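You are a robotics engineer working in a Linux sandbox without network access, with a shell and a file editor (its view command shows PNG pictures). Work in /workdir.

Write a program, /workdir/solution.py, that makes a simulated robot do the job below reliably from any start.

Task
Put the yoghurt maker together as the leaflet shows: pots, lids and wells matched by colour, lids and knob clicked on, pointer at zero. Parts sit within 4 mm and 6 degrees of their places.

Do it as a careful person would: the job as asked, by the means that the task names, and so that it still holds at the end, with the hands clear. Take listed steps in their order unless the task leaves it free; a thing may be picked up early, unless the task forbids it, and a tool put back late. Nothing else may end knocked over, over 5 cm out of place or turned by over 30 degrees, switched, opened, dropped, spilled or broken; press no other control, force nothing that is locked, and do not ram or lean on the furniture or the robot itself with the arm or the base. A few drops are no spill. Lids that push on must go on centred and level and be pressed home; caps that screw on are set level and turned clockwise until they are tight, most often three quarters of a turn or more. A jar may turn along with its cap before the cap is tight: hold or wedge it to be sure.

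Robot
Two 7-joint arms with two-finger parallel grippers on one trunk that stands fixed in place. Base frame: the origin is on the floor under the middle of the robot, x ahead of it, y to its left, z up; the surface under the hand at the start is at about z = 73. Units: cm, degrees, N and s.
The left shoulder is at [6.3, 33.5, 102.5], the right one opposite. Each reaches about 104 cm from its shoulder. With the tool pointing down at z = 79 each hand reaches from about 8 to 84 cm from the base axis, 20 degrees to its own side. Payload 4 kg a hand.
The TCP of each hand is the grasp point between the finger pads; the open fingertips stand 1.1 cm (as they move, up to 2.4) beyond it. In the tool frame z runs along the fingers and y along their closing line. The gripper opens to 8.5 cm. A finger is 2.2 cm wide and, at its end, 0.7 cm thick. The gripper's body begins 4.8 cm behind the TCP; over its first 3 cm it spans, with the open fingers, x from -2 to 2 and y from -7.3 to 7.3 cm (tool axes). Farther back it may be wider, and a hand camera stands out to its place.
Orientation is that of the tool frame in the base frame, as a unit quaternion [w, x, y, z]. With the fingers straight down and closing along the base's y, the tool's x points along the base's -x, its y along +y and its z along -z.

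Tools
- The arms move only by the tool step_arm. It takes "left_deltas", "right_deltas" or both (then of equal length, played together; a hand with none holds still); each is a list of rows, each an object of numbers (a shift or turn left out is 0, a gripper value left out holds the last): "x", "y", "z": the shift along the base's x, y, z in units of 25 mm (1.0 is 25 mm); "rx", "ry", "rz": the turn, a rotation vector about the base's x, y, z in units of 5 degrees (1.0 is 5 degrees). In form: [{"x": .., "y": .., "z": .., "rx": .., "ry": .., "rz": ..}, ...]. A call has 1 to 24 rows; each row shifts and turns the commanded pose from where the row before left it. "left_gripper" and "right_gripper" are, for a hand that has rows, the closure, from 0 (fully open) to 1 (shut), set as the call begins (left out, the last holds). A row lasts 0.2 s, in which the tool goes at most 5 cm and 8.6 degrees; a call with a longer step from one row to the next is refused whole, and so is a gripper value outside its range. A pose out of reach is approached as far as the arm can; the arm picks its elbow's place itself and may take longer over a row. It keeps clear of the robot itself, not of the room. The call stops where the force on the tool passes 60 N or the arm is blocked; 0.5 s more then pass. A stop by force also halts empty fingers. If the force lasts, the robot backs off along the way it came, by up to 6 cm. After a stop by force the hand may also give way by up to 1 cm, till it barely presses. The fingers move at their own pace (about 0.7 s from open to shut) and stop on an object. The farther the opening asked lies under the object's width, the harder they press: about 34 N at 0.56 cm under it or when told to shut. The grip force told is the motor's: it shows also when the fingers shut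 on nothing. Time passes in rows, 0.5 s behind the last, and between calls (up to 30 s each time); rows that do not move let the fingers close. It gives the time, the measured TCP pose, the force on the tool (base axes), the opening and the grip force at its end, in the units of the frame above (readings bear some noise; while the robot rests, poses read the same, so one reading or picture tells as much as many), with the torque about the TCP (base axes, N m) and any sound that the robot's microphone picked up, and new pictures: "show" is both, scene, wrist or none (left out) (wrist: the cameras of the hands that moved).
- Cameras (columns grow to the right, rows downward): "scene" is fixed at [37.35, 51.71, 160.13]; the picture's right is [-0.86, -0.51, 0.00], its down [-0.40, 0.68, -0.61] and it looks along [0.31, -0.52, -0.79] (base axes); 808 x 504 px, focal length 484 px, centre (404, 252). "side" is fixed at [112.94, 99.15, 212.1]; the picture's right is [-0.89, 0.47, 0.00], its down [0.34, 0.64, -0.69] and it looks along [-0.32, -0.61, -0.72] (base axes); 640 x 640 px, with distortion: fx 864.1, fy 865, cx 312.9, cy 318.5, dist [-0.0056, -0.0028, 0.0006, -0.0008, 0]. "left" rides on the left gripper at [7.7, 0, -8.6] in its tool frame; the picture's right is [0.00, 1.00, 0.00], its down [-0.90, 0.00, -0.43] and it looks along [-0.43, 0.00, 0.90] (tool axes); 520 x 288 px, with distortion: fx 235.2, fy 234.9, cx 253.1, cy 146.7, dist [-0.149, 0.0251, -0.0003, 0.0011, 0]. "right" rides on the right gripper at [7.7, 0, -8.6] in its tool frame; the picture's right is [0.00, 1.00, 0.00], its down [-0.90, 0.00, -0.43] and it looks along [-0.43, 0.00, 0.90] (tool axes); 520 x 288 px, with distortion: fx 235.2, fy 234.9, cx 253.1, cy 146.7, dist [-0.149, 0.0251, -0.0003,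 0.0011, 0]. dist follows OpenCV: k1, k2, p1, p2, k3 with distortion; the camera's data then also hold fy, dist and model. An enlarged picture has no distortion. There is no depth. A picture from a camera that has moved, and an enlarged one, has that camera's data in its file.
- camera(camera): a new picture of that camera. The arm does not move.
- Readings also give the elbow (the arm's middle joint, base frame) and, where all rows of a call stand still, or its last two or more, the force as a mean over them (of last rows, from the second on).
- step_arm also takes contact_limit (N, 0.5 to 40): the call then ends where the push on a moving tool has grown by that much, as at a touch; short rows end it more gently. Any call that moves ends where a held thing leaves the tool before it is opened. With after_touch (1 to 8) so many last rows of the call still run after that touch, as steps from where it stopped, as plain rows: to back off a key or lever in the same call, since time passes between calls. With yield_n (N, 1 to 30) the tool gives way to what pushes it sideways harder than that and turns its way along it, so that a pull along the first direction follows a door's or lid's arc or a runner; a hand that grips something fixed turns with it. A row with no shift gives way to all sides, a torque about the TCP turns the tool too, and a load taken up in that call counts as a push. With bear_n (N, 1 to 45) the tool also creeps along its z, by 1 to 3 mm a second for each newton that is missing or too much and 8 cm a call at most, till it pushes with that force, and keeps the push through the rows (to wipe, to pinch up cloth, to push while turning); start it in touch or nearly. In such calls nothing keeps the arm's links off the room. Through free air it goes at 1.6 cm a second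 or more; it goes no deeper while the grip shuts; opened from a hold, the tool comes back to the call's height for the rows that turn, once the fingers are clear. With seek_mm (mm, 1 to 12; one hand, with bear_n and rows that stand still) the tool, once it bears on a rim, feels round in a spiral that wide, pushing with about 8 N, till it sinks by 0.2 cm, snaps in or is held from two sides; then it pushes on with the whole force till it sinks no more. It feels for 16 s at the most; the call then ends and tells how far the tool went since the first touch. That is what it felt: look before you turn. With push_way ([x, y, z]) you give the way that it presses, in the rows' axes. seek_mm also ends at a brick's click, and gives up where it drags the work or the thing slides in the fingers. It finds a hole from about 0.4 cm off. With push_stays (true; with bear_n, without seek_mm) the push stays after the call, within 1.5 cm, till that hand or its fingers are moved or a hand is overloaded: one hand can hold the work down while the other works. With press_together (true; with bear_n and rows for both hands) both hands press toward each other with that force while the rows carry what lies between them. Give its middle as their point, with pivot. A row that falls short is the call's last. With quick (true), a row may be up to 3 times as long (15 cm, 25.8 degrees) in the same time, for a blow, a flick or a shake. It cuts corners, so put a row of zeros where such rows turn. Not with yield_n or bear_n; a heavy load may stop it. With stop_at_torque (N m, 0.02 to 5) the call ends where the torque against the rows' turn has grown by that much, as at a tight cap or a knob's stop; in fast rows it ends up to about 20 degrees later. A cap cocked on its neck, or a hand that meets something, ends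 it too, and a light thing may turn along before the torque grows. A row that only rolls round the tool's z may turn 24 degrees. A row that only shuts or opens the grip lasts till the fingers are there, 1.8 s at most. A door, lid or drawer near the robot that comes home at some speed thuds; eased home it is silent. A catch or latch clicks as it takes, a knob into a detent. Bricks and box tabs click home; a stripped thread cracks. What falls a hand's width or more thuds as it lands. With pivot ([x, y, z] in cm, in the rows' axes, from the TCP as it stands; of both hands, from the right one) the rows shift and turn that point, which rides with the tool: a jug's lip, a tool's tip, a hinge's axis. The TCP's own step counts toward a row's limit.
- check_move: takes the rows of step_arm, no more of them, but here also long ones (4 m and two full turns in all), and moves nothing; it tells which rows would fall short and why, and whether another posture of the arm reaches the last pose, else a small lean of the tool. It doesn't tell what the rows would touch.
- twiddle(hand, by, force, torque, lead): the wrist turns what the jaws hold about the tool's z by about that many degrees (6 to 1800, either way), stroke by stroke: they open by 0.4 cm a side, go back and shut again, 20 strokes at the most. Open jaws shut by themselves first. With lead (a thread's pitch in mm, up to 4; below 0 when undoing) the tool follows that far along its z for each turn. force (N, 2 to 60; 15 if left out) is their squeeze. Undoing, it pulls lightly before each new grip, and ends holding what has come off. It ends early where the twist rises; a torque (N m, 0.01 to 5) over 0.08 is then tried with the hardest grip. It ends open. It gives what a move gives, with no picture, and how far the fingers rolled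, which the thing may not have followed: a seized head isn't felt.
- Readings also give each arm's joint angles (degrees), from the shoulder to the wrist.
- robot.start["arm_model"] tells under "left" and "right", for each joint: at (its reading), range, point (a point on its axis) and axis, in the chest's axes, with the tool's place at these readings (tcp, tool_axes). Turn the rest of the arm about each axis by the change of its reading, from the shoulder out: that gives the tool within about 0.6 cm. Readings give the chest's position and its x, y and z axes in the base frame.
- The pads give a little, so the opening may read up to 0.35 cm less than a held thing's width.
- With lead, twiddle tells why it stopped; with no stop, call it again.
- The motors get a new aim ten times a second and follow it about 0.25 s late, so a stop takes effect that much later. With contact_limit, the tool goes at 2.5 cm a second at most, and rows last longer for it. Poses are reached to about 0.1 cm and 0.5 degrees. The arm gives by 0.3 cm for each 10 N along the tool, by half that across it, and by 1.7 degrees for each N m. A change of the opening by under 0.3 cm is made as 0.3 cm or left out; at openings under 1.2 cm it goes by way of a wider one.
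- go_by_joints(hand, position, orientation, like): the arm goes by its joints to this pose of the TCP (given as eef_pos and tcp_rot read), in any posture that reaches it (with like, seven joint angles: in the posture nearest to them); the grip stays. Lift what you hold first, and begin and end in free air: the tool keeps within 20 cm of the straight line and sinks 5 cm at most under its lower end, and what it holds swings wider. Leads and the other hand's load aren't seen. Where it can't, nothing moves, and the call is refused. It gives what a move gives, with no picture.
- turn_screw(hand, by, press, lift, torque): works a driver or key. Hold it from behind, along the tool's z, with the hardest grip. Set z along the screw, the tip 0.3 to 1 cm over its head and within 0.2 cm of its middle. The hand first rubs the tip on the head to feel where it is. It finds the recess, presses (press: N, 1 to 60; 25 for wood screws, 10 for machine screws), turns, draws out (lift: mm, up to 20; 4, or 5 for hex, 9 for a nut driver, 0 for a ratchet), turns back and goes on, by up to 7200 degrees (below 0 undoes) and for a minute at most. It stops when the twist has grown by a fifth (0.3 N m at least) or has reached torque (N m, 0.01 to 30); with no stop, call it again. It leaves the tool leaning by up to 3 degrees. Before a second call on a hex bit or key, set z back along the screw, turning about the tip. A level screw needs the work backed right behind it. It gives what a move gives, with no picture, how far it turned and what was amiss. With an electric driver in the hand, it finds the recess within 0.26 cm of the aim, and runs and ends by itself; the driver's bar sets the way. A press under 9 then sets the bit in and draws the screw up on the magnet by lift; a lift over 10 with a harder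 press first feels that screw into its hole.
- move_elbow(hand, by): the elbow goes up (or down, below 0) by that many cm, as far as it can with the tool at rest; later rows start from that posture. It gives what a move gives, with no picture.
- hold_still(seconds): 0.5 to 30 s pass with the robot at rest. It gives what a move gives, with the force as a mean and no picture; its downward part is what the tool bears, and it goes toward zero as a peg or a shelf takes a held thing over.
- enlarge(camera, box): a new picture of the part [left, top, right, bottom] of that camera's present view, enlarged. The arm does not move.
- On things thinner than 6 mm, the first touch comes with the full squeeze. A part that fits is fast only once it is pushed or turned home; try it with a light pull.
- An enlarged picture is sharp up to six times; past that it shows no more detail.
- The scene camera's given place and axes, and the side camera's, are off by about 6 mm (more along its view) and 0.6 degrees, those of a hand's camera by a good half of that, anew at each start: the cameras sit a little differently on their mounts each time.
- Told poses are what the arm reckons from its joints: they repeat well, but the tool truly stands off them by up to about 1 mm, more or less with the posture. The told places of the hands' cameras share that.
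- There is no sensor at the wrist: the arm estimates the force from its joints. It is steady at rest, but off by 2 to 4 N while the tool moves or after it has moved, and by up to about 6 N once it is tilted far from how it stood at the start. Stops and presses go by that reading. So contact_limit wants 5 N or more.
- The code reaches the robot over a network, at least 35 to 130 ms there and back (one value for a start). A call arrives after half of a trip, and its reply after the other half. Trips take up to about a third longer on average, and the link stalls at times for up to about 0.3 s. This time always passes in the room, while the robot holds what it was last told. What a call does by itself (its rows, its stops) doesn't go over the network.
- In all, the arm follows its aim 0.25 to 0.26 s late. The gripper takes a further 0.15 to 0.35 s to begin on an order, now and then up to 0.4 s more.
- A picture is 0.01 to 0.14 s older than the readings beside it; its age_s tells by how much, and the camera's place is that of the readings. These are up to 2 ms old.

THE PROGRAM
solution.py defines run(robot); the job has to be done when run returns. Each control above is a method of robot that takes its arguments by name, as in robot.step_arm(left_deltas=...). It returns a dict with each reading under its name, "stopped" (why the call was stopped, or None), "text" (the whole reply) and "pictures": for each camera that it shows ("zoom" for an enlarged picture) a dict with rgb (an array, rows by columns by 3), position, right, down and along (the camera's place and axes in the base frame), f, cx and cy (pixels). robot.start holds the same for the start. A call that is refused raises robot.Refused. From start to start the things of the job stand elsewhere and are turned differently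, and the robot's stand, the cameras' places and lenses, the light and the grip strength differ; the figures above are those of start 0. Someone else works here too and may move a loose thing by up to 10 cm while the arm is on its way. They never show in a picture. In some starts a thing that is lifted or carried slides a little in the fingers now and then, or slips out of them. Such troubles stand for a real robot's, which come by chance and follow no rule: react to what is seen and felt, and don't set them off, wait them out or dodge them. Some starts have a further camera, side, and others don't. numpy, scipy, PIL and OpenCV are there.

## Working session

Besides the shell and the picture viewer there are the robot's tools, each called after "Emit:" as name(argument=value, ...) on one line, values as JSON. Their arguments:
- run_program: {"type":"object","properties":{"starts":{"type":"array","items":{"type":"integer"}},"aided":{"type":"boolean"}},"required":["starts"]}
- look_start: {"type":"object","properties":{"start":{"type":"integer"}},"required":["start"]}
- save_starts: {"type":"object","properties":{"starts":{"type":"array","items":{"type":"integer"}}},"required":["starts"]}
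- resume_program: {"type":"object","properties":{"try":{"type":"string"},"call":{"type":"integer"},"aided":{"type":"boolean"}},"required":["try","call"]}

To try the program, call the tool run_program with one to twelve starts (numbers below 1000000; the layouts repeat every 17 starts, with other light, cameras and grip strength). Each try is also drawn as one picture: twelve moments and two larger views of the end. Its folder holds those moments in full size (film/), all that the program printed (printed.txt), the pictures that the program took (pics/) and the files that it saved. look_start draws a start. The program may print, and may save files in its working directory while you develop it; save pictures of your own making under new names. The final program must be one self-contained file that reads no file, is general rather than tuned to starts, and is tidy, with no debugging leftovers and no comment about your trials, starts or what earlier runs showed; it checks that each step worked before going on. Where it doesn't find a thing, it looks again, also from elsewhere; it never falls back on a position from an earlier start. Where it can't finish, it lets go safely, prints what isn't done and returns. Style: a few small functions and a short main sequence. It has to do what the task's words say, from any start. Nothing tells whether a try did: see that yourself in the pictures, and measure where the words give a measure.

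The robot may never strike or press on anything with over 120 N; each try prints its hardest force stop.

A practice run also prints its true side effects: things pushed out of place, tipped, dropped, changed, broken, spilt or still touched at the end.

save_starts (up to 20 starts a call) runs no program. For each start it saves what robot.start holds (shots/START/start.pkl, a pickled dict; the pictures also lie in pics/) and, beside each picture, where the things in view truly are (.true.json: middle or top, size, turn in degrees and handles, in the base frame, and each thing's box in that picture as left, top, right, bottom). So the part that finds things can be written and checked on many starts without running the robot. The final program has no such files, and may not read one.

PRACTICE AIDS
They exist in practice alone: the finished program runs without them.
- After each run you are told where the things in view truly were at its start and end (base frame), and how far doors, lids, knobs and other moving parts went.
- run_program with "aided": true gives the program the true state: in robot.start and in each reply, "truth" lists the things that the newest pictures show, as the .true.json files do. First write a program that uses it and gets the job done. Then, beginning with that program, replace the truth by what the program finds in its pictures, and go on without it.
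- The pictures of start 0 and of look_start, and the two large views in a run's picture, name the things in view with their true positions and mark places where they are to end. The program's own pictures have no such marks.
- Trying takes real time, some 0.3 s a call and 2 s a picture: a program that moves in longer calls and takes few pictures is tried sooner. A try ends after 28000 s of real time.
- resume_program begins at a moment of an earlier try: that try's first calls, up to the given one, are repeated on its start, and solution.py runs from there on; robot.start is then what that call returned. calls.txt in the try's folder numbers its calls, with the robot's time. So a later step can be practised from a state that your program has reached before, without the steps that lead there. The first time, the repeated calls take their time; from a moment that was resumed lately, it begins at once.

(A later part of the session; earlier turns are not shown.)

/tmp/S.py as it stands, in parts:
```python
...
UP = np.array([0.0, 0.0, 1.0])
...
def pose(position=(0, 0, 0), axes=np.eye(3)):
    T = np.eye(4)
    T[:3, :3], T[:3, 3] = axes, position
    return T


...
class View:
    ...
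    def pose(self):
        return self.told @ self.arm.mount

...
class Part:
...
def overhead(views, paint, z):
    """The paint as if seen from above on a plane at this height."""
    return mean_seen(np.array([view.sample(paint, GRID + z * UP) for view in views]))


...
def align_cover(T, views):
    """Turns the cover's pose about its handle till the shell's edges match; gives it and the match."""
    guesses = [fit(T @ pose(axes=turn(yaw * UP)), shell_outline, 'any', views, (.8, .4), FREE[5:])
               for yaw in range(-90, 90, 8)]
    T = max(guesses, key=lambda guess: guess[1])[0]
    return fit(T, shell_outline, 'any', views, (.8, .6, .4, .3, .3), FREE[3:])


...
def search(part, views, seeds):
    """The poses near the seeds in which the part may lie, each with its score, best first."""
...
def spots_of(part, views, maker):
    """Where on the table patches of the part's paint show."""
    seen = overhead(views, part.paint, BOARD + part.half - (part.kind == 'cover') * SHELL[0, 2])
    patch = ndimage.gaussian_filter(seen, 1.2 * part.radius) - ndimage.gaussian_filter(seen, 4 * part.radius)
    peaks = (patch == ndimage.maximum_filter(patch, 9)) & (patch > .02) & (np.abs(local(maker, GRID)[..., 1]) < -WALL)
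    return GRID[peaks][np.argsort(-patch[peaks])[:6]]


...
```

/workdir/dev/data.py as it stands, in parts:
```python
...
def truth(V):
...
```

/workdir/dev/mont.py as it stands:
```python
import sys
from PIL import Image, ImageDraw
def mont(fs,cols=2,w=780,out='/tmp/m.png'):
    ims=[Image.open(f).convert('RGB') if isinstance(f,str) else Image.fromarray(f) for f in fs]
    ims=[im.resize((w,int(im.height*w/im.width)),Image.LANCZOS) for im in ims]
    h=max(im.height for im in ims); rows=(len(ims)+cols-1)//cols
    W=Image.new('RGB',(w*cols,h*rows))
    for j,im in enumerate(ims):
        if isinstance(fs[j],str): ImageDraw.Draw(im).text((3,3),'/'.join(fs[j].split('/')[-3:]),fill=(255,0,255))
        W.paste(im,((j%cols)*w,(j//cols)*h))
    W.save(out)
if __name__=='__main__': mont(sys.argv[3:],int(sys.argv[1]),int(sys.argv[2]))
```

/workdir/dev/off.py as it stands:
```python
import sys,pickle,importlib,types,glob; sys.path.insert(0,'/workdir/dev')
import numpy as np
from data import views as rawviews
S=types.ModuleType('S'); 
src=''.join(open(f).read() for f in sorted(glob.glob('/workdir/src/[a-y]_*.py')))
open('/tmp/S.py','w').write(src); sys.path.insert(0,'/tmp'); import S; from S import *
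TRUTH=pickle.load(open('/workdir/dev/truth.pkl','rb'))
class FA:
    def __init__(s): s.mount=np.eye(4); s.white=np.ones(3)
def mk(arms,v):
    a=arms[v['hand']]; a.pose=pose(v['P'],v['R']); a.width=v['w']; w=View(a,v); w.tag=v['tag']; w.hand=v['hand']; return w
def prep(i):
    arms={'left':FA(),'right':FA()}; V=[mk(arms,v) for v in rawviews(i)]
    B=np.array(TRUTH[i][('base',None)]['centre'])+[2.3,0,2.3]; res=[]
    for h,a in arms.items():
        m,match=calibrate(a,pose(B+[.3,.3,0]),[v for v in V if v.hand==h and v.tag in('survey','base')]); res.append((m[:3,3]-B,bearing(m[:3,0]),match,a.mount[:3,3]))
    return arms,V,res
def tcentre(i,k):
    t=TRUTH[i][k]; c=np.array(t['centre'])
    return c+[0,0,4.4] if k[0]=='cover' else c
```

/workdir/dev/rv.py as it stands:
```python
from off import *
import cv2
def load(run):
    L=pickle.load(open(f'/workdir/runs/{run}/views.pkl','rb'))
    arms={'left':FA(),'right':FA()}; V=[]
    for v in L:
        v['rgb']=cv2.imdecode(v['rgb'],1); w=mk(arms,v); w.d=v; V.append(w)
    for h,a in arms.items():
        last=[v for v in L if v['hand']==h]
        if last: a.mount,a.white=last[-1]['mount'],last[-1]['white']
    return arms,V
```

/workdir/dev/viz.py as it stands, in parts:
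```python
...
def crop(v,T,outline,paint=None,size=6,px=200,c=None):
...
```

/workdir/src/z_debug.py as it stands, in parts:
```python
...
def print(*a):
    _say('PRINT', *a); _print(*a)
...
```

View /tmp/m.png

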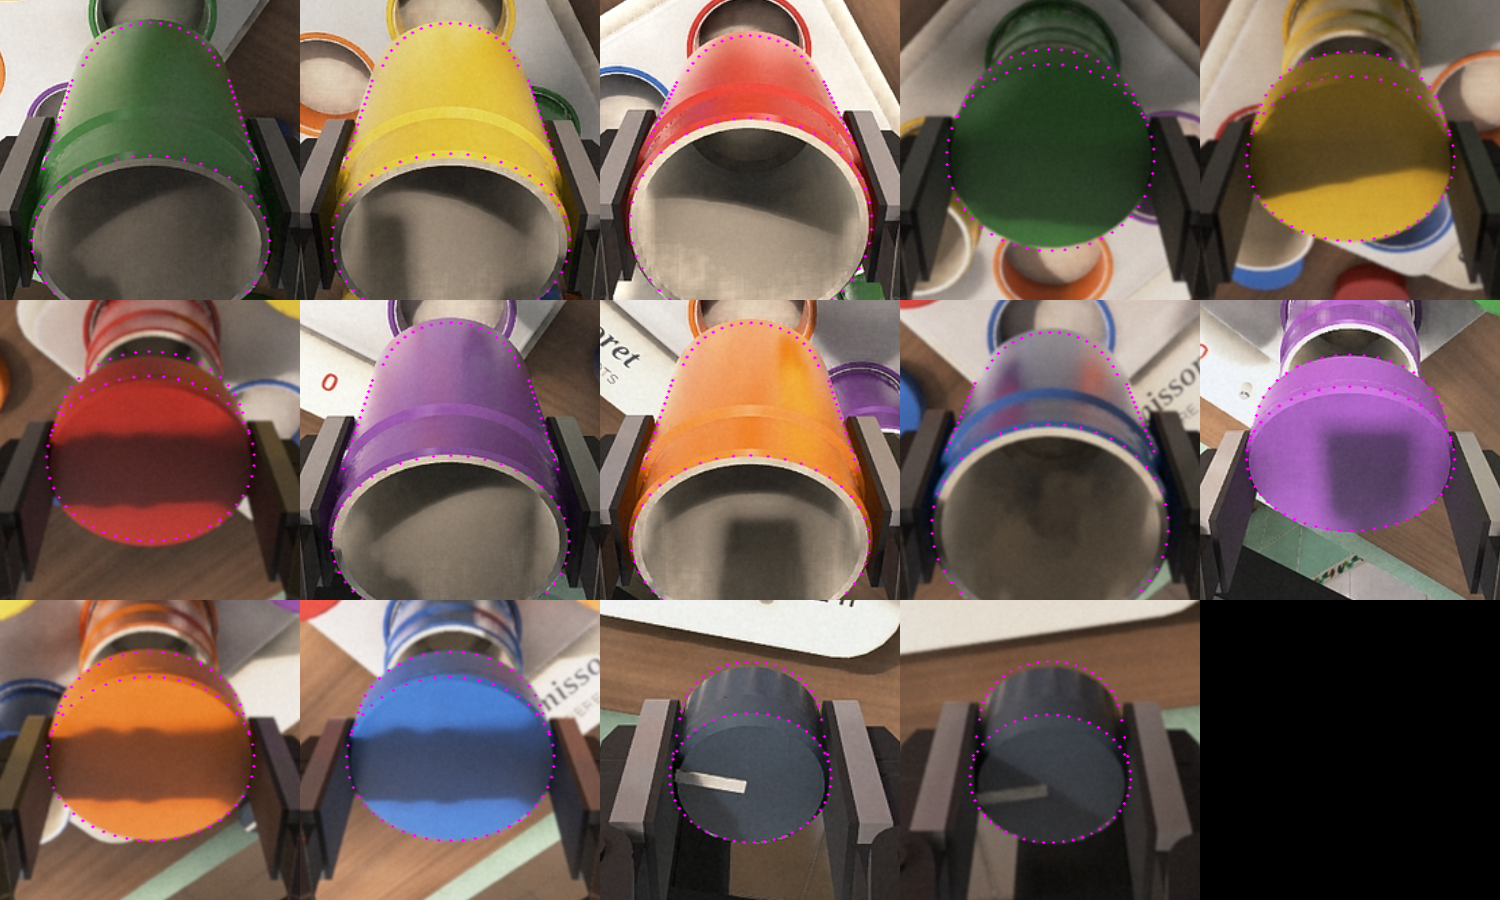

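View /tmp/m2.png

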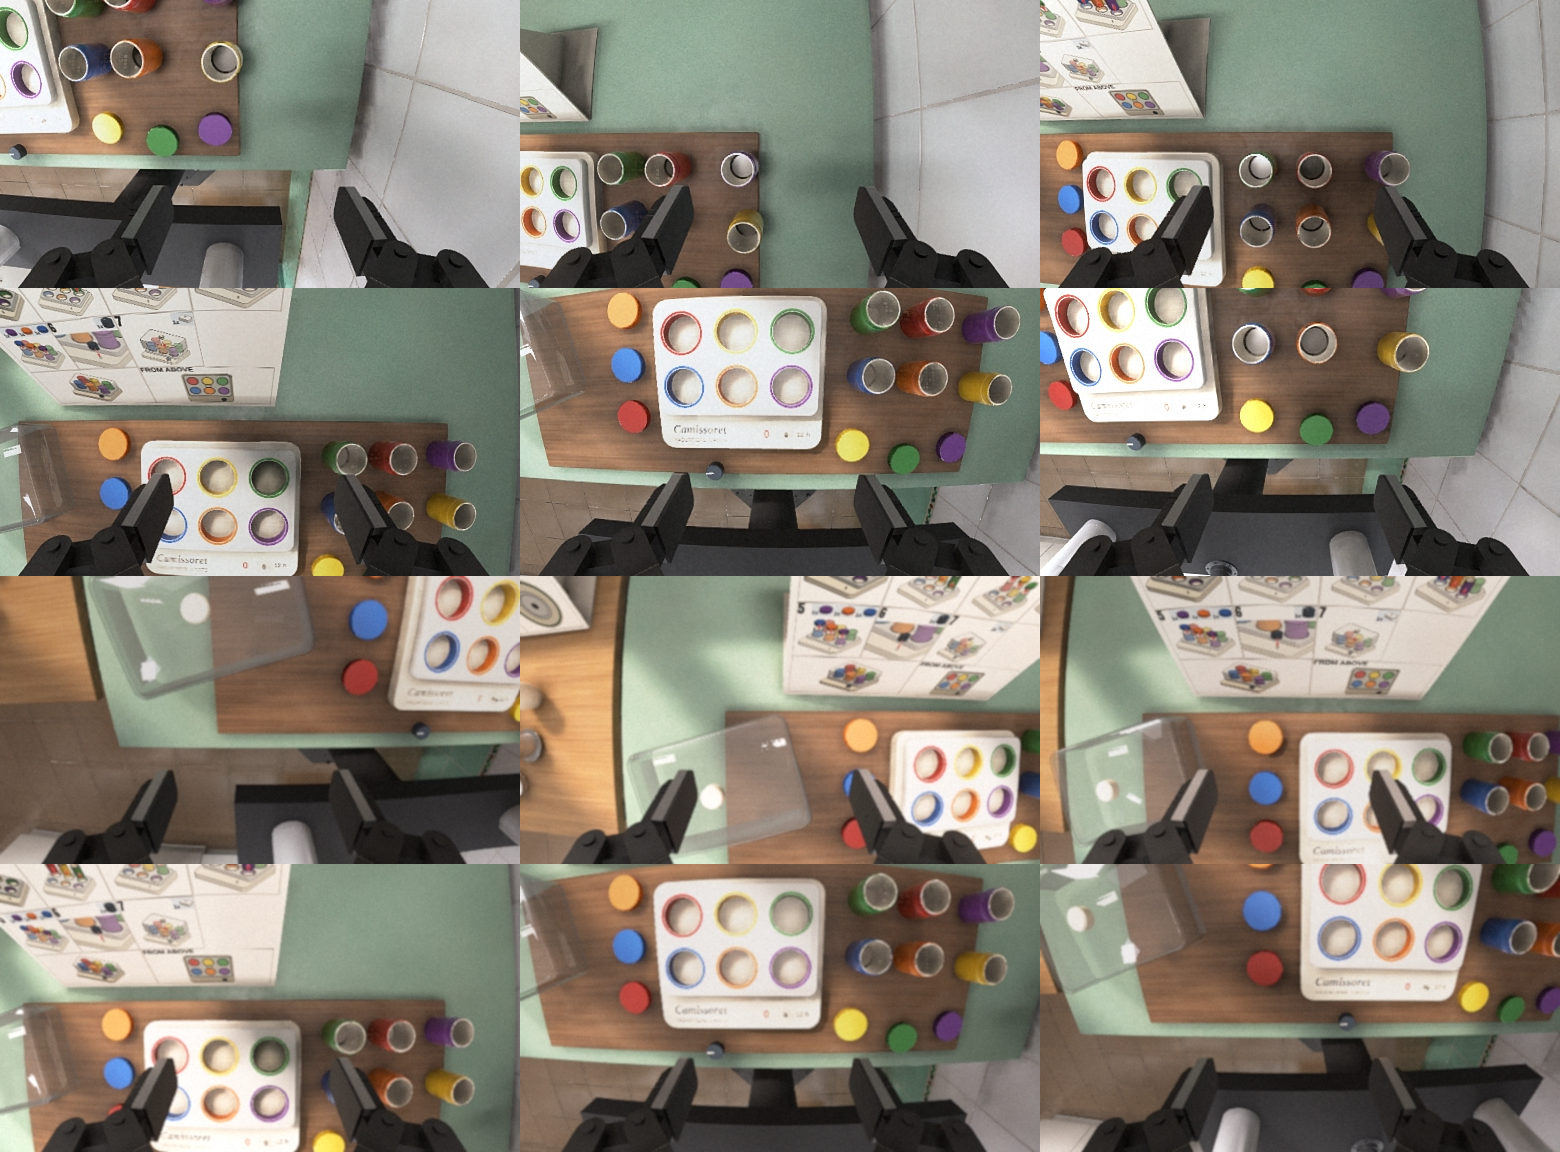

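```bash
cd /workdir; cat > /tmp/a.py <<'EOF'
import sys; sys.path.insert(0,'/workdir/dev')
from rv import *; from mont import mont; from viz import crop
arms,V=load('014_start3')
vs=[v for v in V[:20] if v.d['target'] is None]
maker=V[25].d['maker']
part=Part('cover','white',7.7*UP)
sp=spots_of(part,vs,maker); print(sp)
for m,T in search(part,vs,sp): print(round(m,2),T[:3,3].round(1), round(align_cover(T,vs)[1],2))
print('seeded')
for m,T in search(part,vs,[np.array([54.3,48.3,0])]): print(round(m,2),T[:3,3].round(1), round(align_cover(T,vs)[1],2))
T=pose([54.3,48.3,84.1])
ims=[crop(v,T,part.outline,size=5,px=200) for v in vs[6:]]+[crop(v,T,part.outline,'white',size=5,px=200) for v in vs[6:]]
mont(ims,6,200)
o=overhead(vs,'white',84.1); cv2.imwrite('/tmp/o.png',cv2.resize((o[::-1,::-1]*255).clip(0,255).astype('u1'),None,fx=3,fy=3))
EOF
OMP_NUM_THREADS=1 python /tmp/a.py; python -c "
import sys; sys.path.insert(0,'/workdir/dev')
from mont import mont; mont(['/tmp/m.png','/tmp/o.png'],1,1100,'/tmp/m2.png')"
```

```text
[[ 54.5  48.5   0. ]
 [ 86.5 -11.5   0. ]
 [ 87.   35.5   0. ]
 [ 44.    8.5   0. ]
 [ 75.   -2.    0. ]
 [ 44.5  -5.    0. ]]
0.45 [54.4 48.3 85.6] 0.12
0.45 [54.4 48.3 85.6] 0.12
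0.37 [85.7 33.9 86.3] 0.18
0.29 [ 87.9 -13.1  83.2] 0.05
0.29 [ 87.9 -13.1  83.2] 0.05
0.29 [44.5 -4.2 86. ] 0.14
0.25 [74.7 -2.3 84. ] 0.13
0.23 [43.1  6.  82.3] 0.18
seeded
0.57 [54.3 48.4 84. ] 0.22
0.57 [54.3 48.4 84. ] 0.22
```

View /tmp/m2.png

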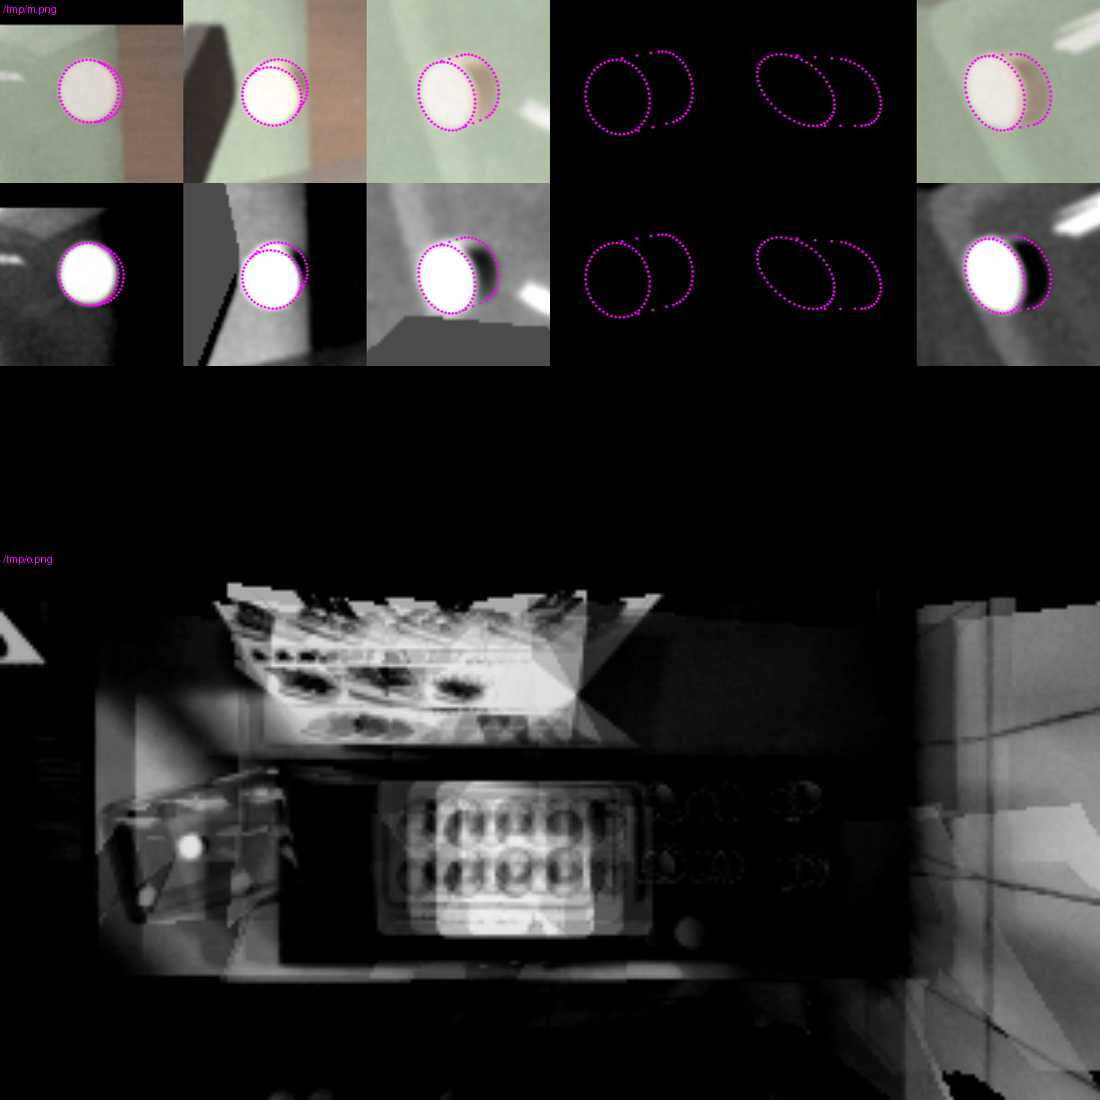

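```bash
cd /workdir; cp -r src dev/src_v1; python - <<'EOF'
import pickle
T=pickle.load(open('dev/truth.pkl','rb'))
for k in [('knob',None),('lid','red'),('pot','red'),('cover',None)]:
    print(k, T[3].get(k))
for i in range(17):
    B=T[i][('base',None)]['centre']; print(i,B, 'cover',T[i][('cover',None)]['centre'],T[i][('cover',None)]['tilt'], 'maxx rel', max((round(t['centre'][0]-B[0]-2.3,1),round(t['centre'][1]-B[1],1),k) for k,t in T[i].items() if k[0] in('pot','lid','knob')), 'miny', min(round(t['centre'][1]-B[1],1) for k,t in T[i].items()))
EOF
cat /tmp/t6.py; python - <<'EOF'
import sys; sys.path.insert(0,'/workdir/dev')
from mont import mont
import glob
mont([f'/workdir/shots/{i}/pics/000_scene.png' for i in (13,5,16,8)],2,780)
EOF
```

```text
('knob', None) {'name': 'timer knob', 'centre': [34.5, 10.4, 75.4], 'size': [3.0, 3.0, 1.9], 'yaw': -87.0, 'tilt': 0, 'foot_top_z': [74.5, 76.4]}
('lid', 'red') {'name': 'pot lid', 'centre': [44.4, 24.7, 75.2], 'size': [5.7, 5.7, 1.4], 'yaw': -90.0, 'tilt': 0, 'foot_top_z': [74.5, 75.9]}
('pot', 'red') {'name': 'yoghurt pot', 'centre': [60.5, -23.0, 77.9], 'size': [5.3, 5.3, 6.8], 'yaw': -90.0, 'tilt': 0, 'foot_top_z': [74.5, 81.3]}
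('cover', None) {'name': 'clear cover', 'centre': [54.3, 48.3, 79.7], 'size': [25.3, 17.5, 10.4], 'yaw': 106.0, 'tilt': 0, 'foot_top_z': [74.5, 84.9]}
0 [66.1, -9.5, 76.7] cover [61.7, 26.8, 79.7] 0 maxx rel (18.4, -21.6, ('pot', 'green')) miny -49.8
1 [56.1, 5.5, 76.7] cover [51.1, 44.9, 79.7] 0 maxx rel (16.9, -23.5, ('pot', 'red')) miny -41.1
2 [51.1, -9.5, 76.7] cover [45.4, 26.4, 79.7] 0 maxx rel (10.8, -37.3, ('pot', 'purple')) miny -41.9
3 [51.1, 5.5, 76.7] cover [54.3, 48.3, 79.7] 0 maxx rel (8.8, 19.2, ('lid', 'orange')) miny -41.1
4 [61.1, 5.5, 76.7] cover [60.7, 47.1, 79.7] 0 maxx rel (11.5, -29.6, ('pot', 'red')) miny -42.0
5 [61.1, 10.5, 76.7] cover [57.0, 47.6, 79.7] 0 maxx rel (16.4, -17.7, ('pot', 'green')) miny -41.7
6 [51.1, 5.5, 76.7] cover [51.2, 41.3, 79.7] 0 maxx rel (16.1, -14.4, ('pot', 'green')) miny -40.4
7 [56.1, 5.5, 76.7] cover [52.7, 43.6, 79.7] 0 maxx rel (16.5, -23.1, ('pot', 'green')) miny -42.4
8 [56.1, 5.5, 76.7] cover [51.2, 46.6, 79.7] 0 maxx rel (20.6, -24.4, ('pot', 'green')) miny -42.6
9 [51.1, -9.5, 76.7] cover [42.6, 28.3, 79.7] 0 maxx rel (18.0, -31.1, ('pot', 'red')) miny -37.0
10 [66.1, 10.5, 76.7] cover [67.1, 53.1, 79.7] 0 maxx rel (11.4, -31.0, ('pot', 'red')) miny -43.8
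11 [51.1, 0.5, 76.7] cover [44.2, 38.6, 79.7] 0 maxx rel (11.4, -29.4, ('pot', 'red')) miny -50.0
12 [61.1, -4.5, 76.7] cover [60.2, 39.4, 79.6] 6 maxx rel (18.4, -28.5, ('pot', 'red')) miny -37.1
13 [56.1, 5.5, 76.7] cover [59.9, 38.5, 79.7] 0 maxx rel (16.3, -14.0, ('pot', 'green')) miny -39.8
14 [61.1, 5.5, 76.7] cover [62.0, 47.2, 79.7] 0 maxx rel (12.4, -36.7, ('pot', 'purple')) miny -38.2
15 [51.1, 10.5, 76.7] cover [49.7, 51.8, 79.7] 0 maxx rel (19.8, -29.6, ('pot', 'red')) miny -40.4
16 [51.1, 5.5, 76.7] cover [50.1, 47.2, 79.7] 0 maxx rel (16.4, -33.2, ('pot', 'red')) miny -42.9
import sys,time; sys.path.insert(0,'/workdir/dev')
from off import *
from multiprocessing import Pool
class R: pass
def go(i):
    r=R(); r.start=pickle.load(open(f'/workdir/shots/{i}/start.pkl','rb')); b=Bench(r); TT=TRUTH[i]; s=f'{i}:'
    b.maker=pose(np.array(TT[('base',None)]['centre'])+[2.3,0,2.3])
    AX={(0,'yellow pot'):(0,-1,0),(11,'yellow pot'):(0,-1,0),(8,'green pot'):(1,-.14,0),(8,'purple pot'):(1,0,0),(15,'red pot'):(1,0,0),(5,'green pot'):(.26,0,.97),(13,'green pot'):(.34,0,.94),(16,'red pot'):(.33,0,.95),(10,'purple lid'):(0,-.45,.89),(4,'knob'):(-.67,0,.74)}
    for j in (7,8,13,14): AX[(j,'knob')]=(-1,0,0)
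    for p in b.parts:
        k=(p.kind,p.paint if p.paint in PAINTS else None); t=TT[k]
        p.pose=pose(tcentre(i,k),swing(UP,unit(np.array(AX.get((i,p.name),UP),float)))@turn(UP*(t['yaw']+(180 if p.kind=='knob' else 90))))
    t0=time.process_time()
    for p in b.parts:
        for n in range(4):
            b.plan_looks(p)
            try: arm,tool,direct=b.plan_grip(p)
            except Setback as e: s+=f' {p.name} FAIL;'; break
            c1=b.cost(arm,tool[None],p)[0]; arm.part=p; arm.held=np.linalg.inv(tool)@p.pose
            if direct: T=b.plan_place(arm,b.seats(p))
            else:
                rests,costs=b.rests(p); T=b.plan_place(arm,rests@np.linalg.inv(square_up(arm.held,np.eye(3)[1]))@arm.held,costs)
            t2=T@np.linalg.inv(arm.held); c2=b.cost(arm,t2[None],p)[0]; arm.part=None
            a1,a2=angle(tool[:3,2],-UP),angle(t2[:3,2],-UP)
            if a1>11 or a2>11 or c1+c2>13 or not direct: s+=f' {p.name} {arm.name[0]} {a1:.0f}/{a2:.0f} c{c1:.0f}/{c2:.0f}'+('' if direct else f' ASIDE{T[:3,3].round(0).tolist()} t{angle(T[:3,2],UP):.0f}')+';'
            p.pose=T
            if direct: break
        p.pose=b.seats(p)[0]; p.done=True
    print(s,'%.0fs'%(time.process_time()-t0),flush=True)
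Pool(2).map(go,range(17))
```

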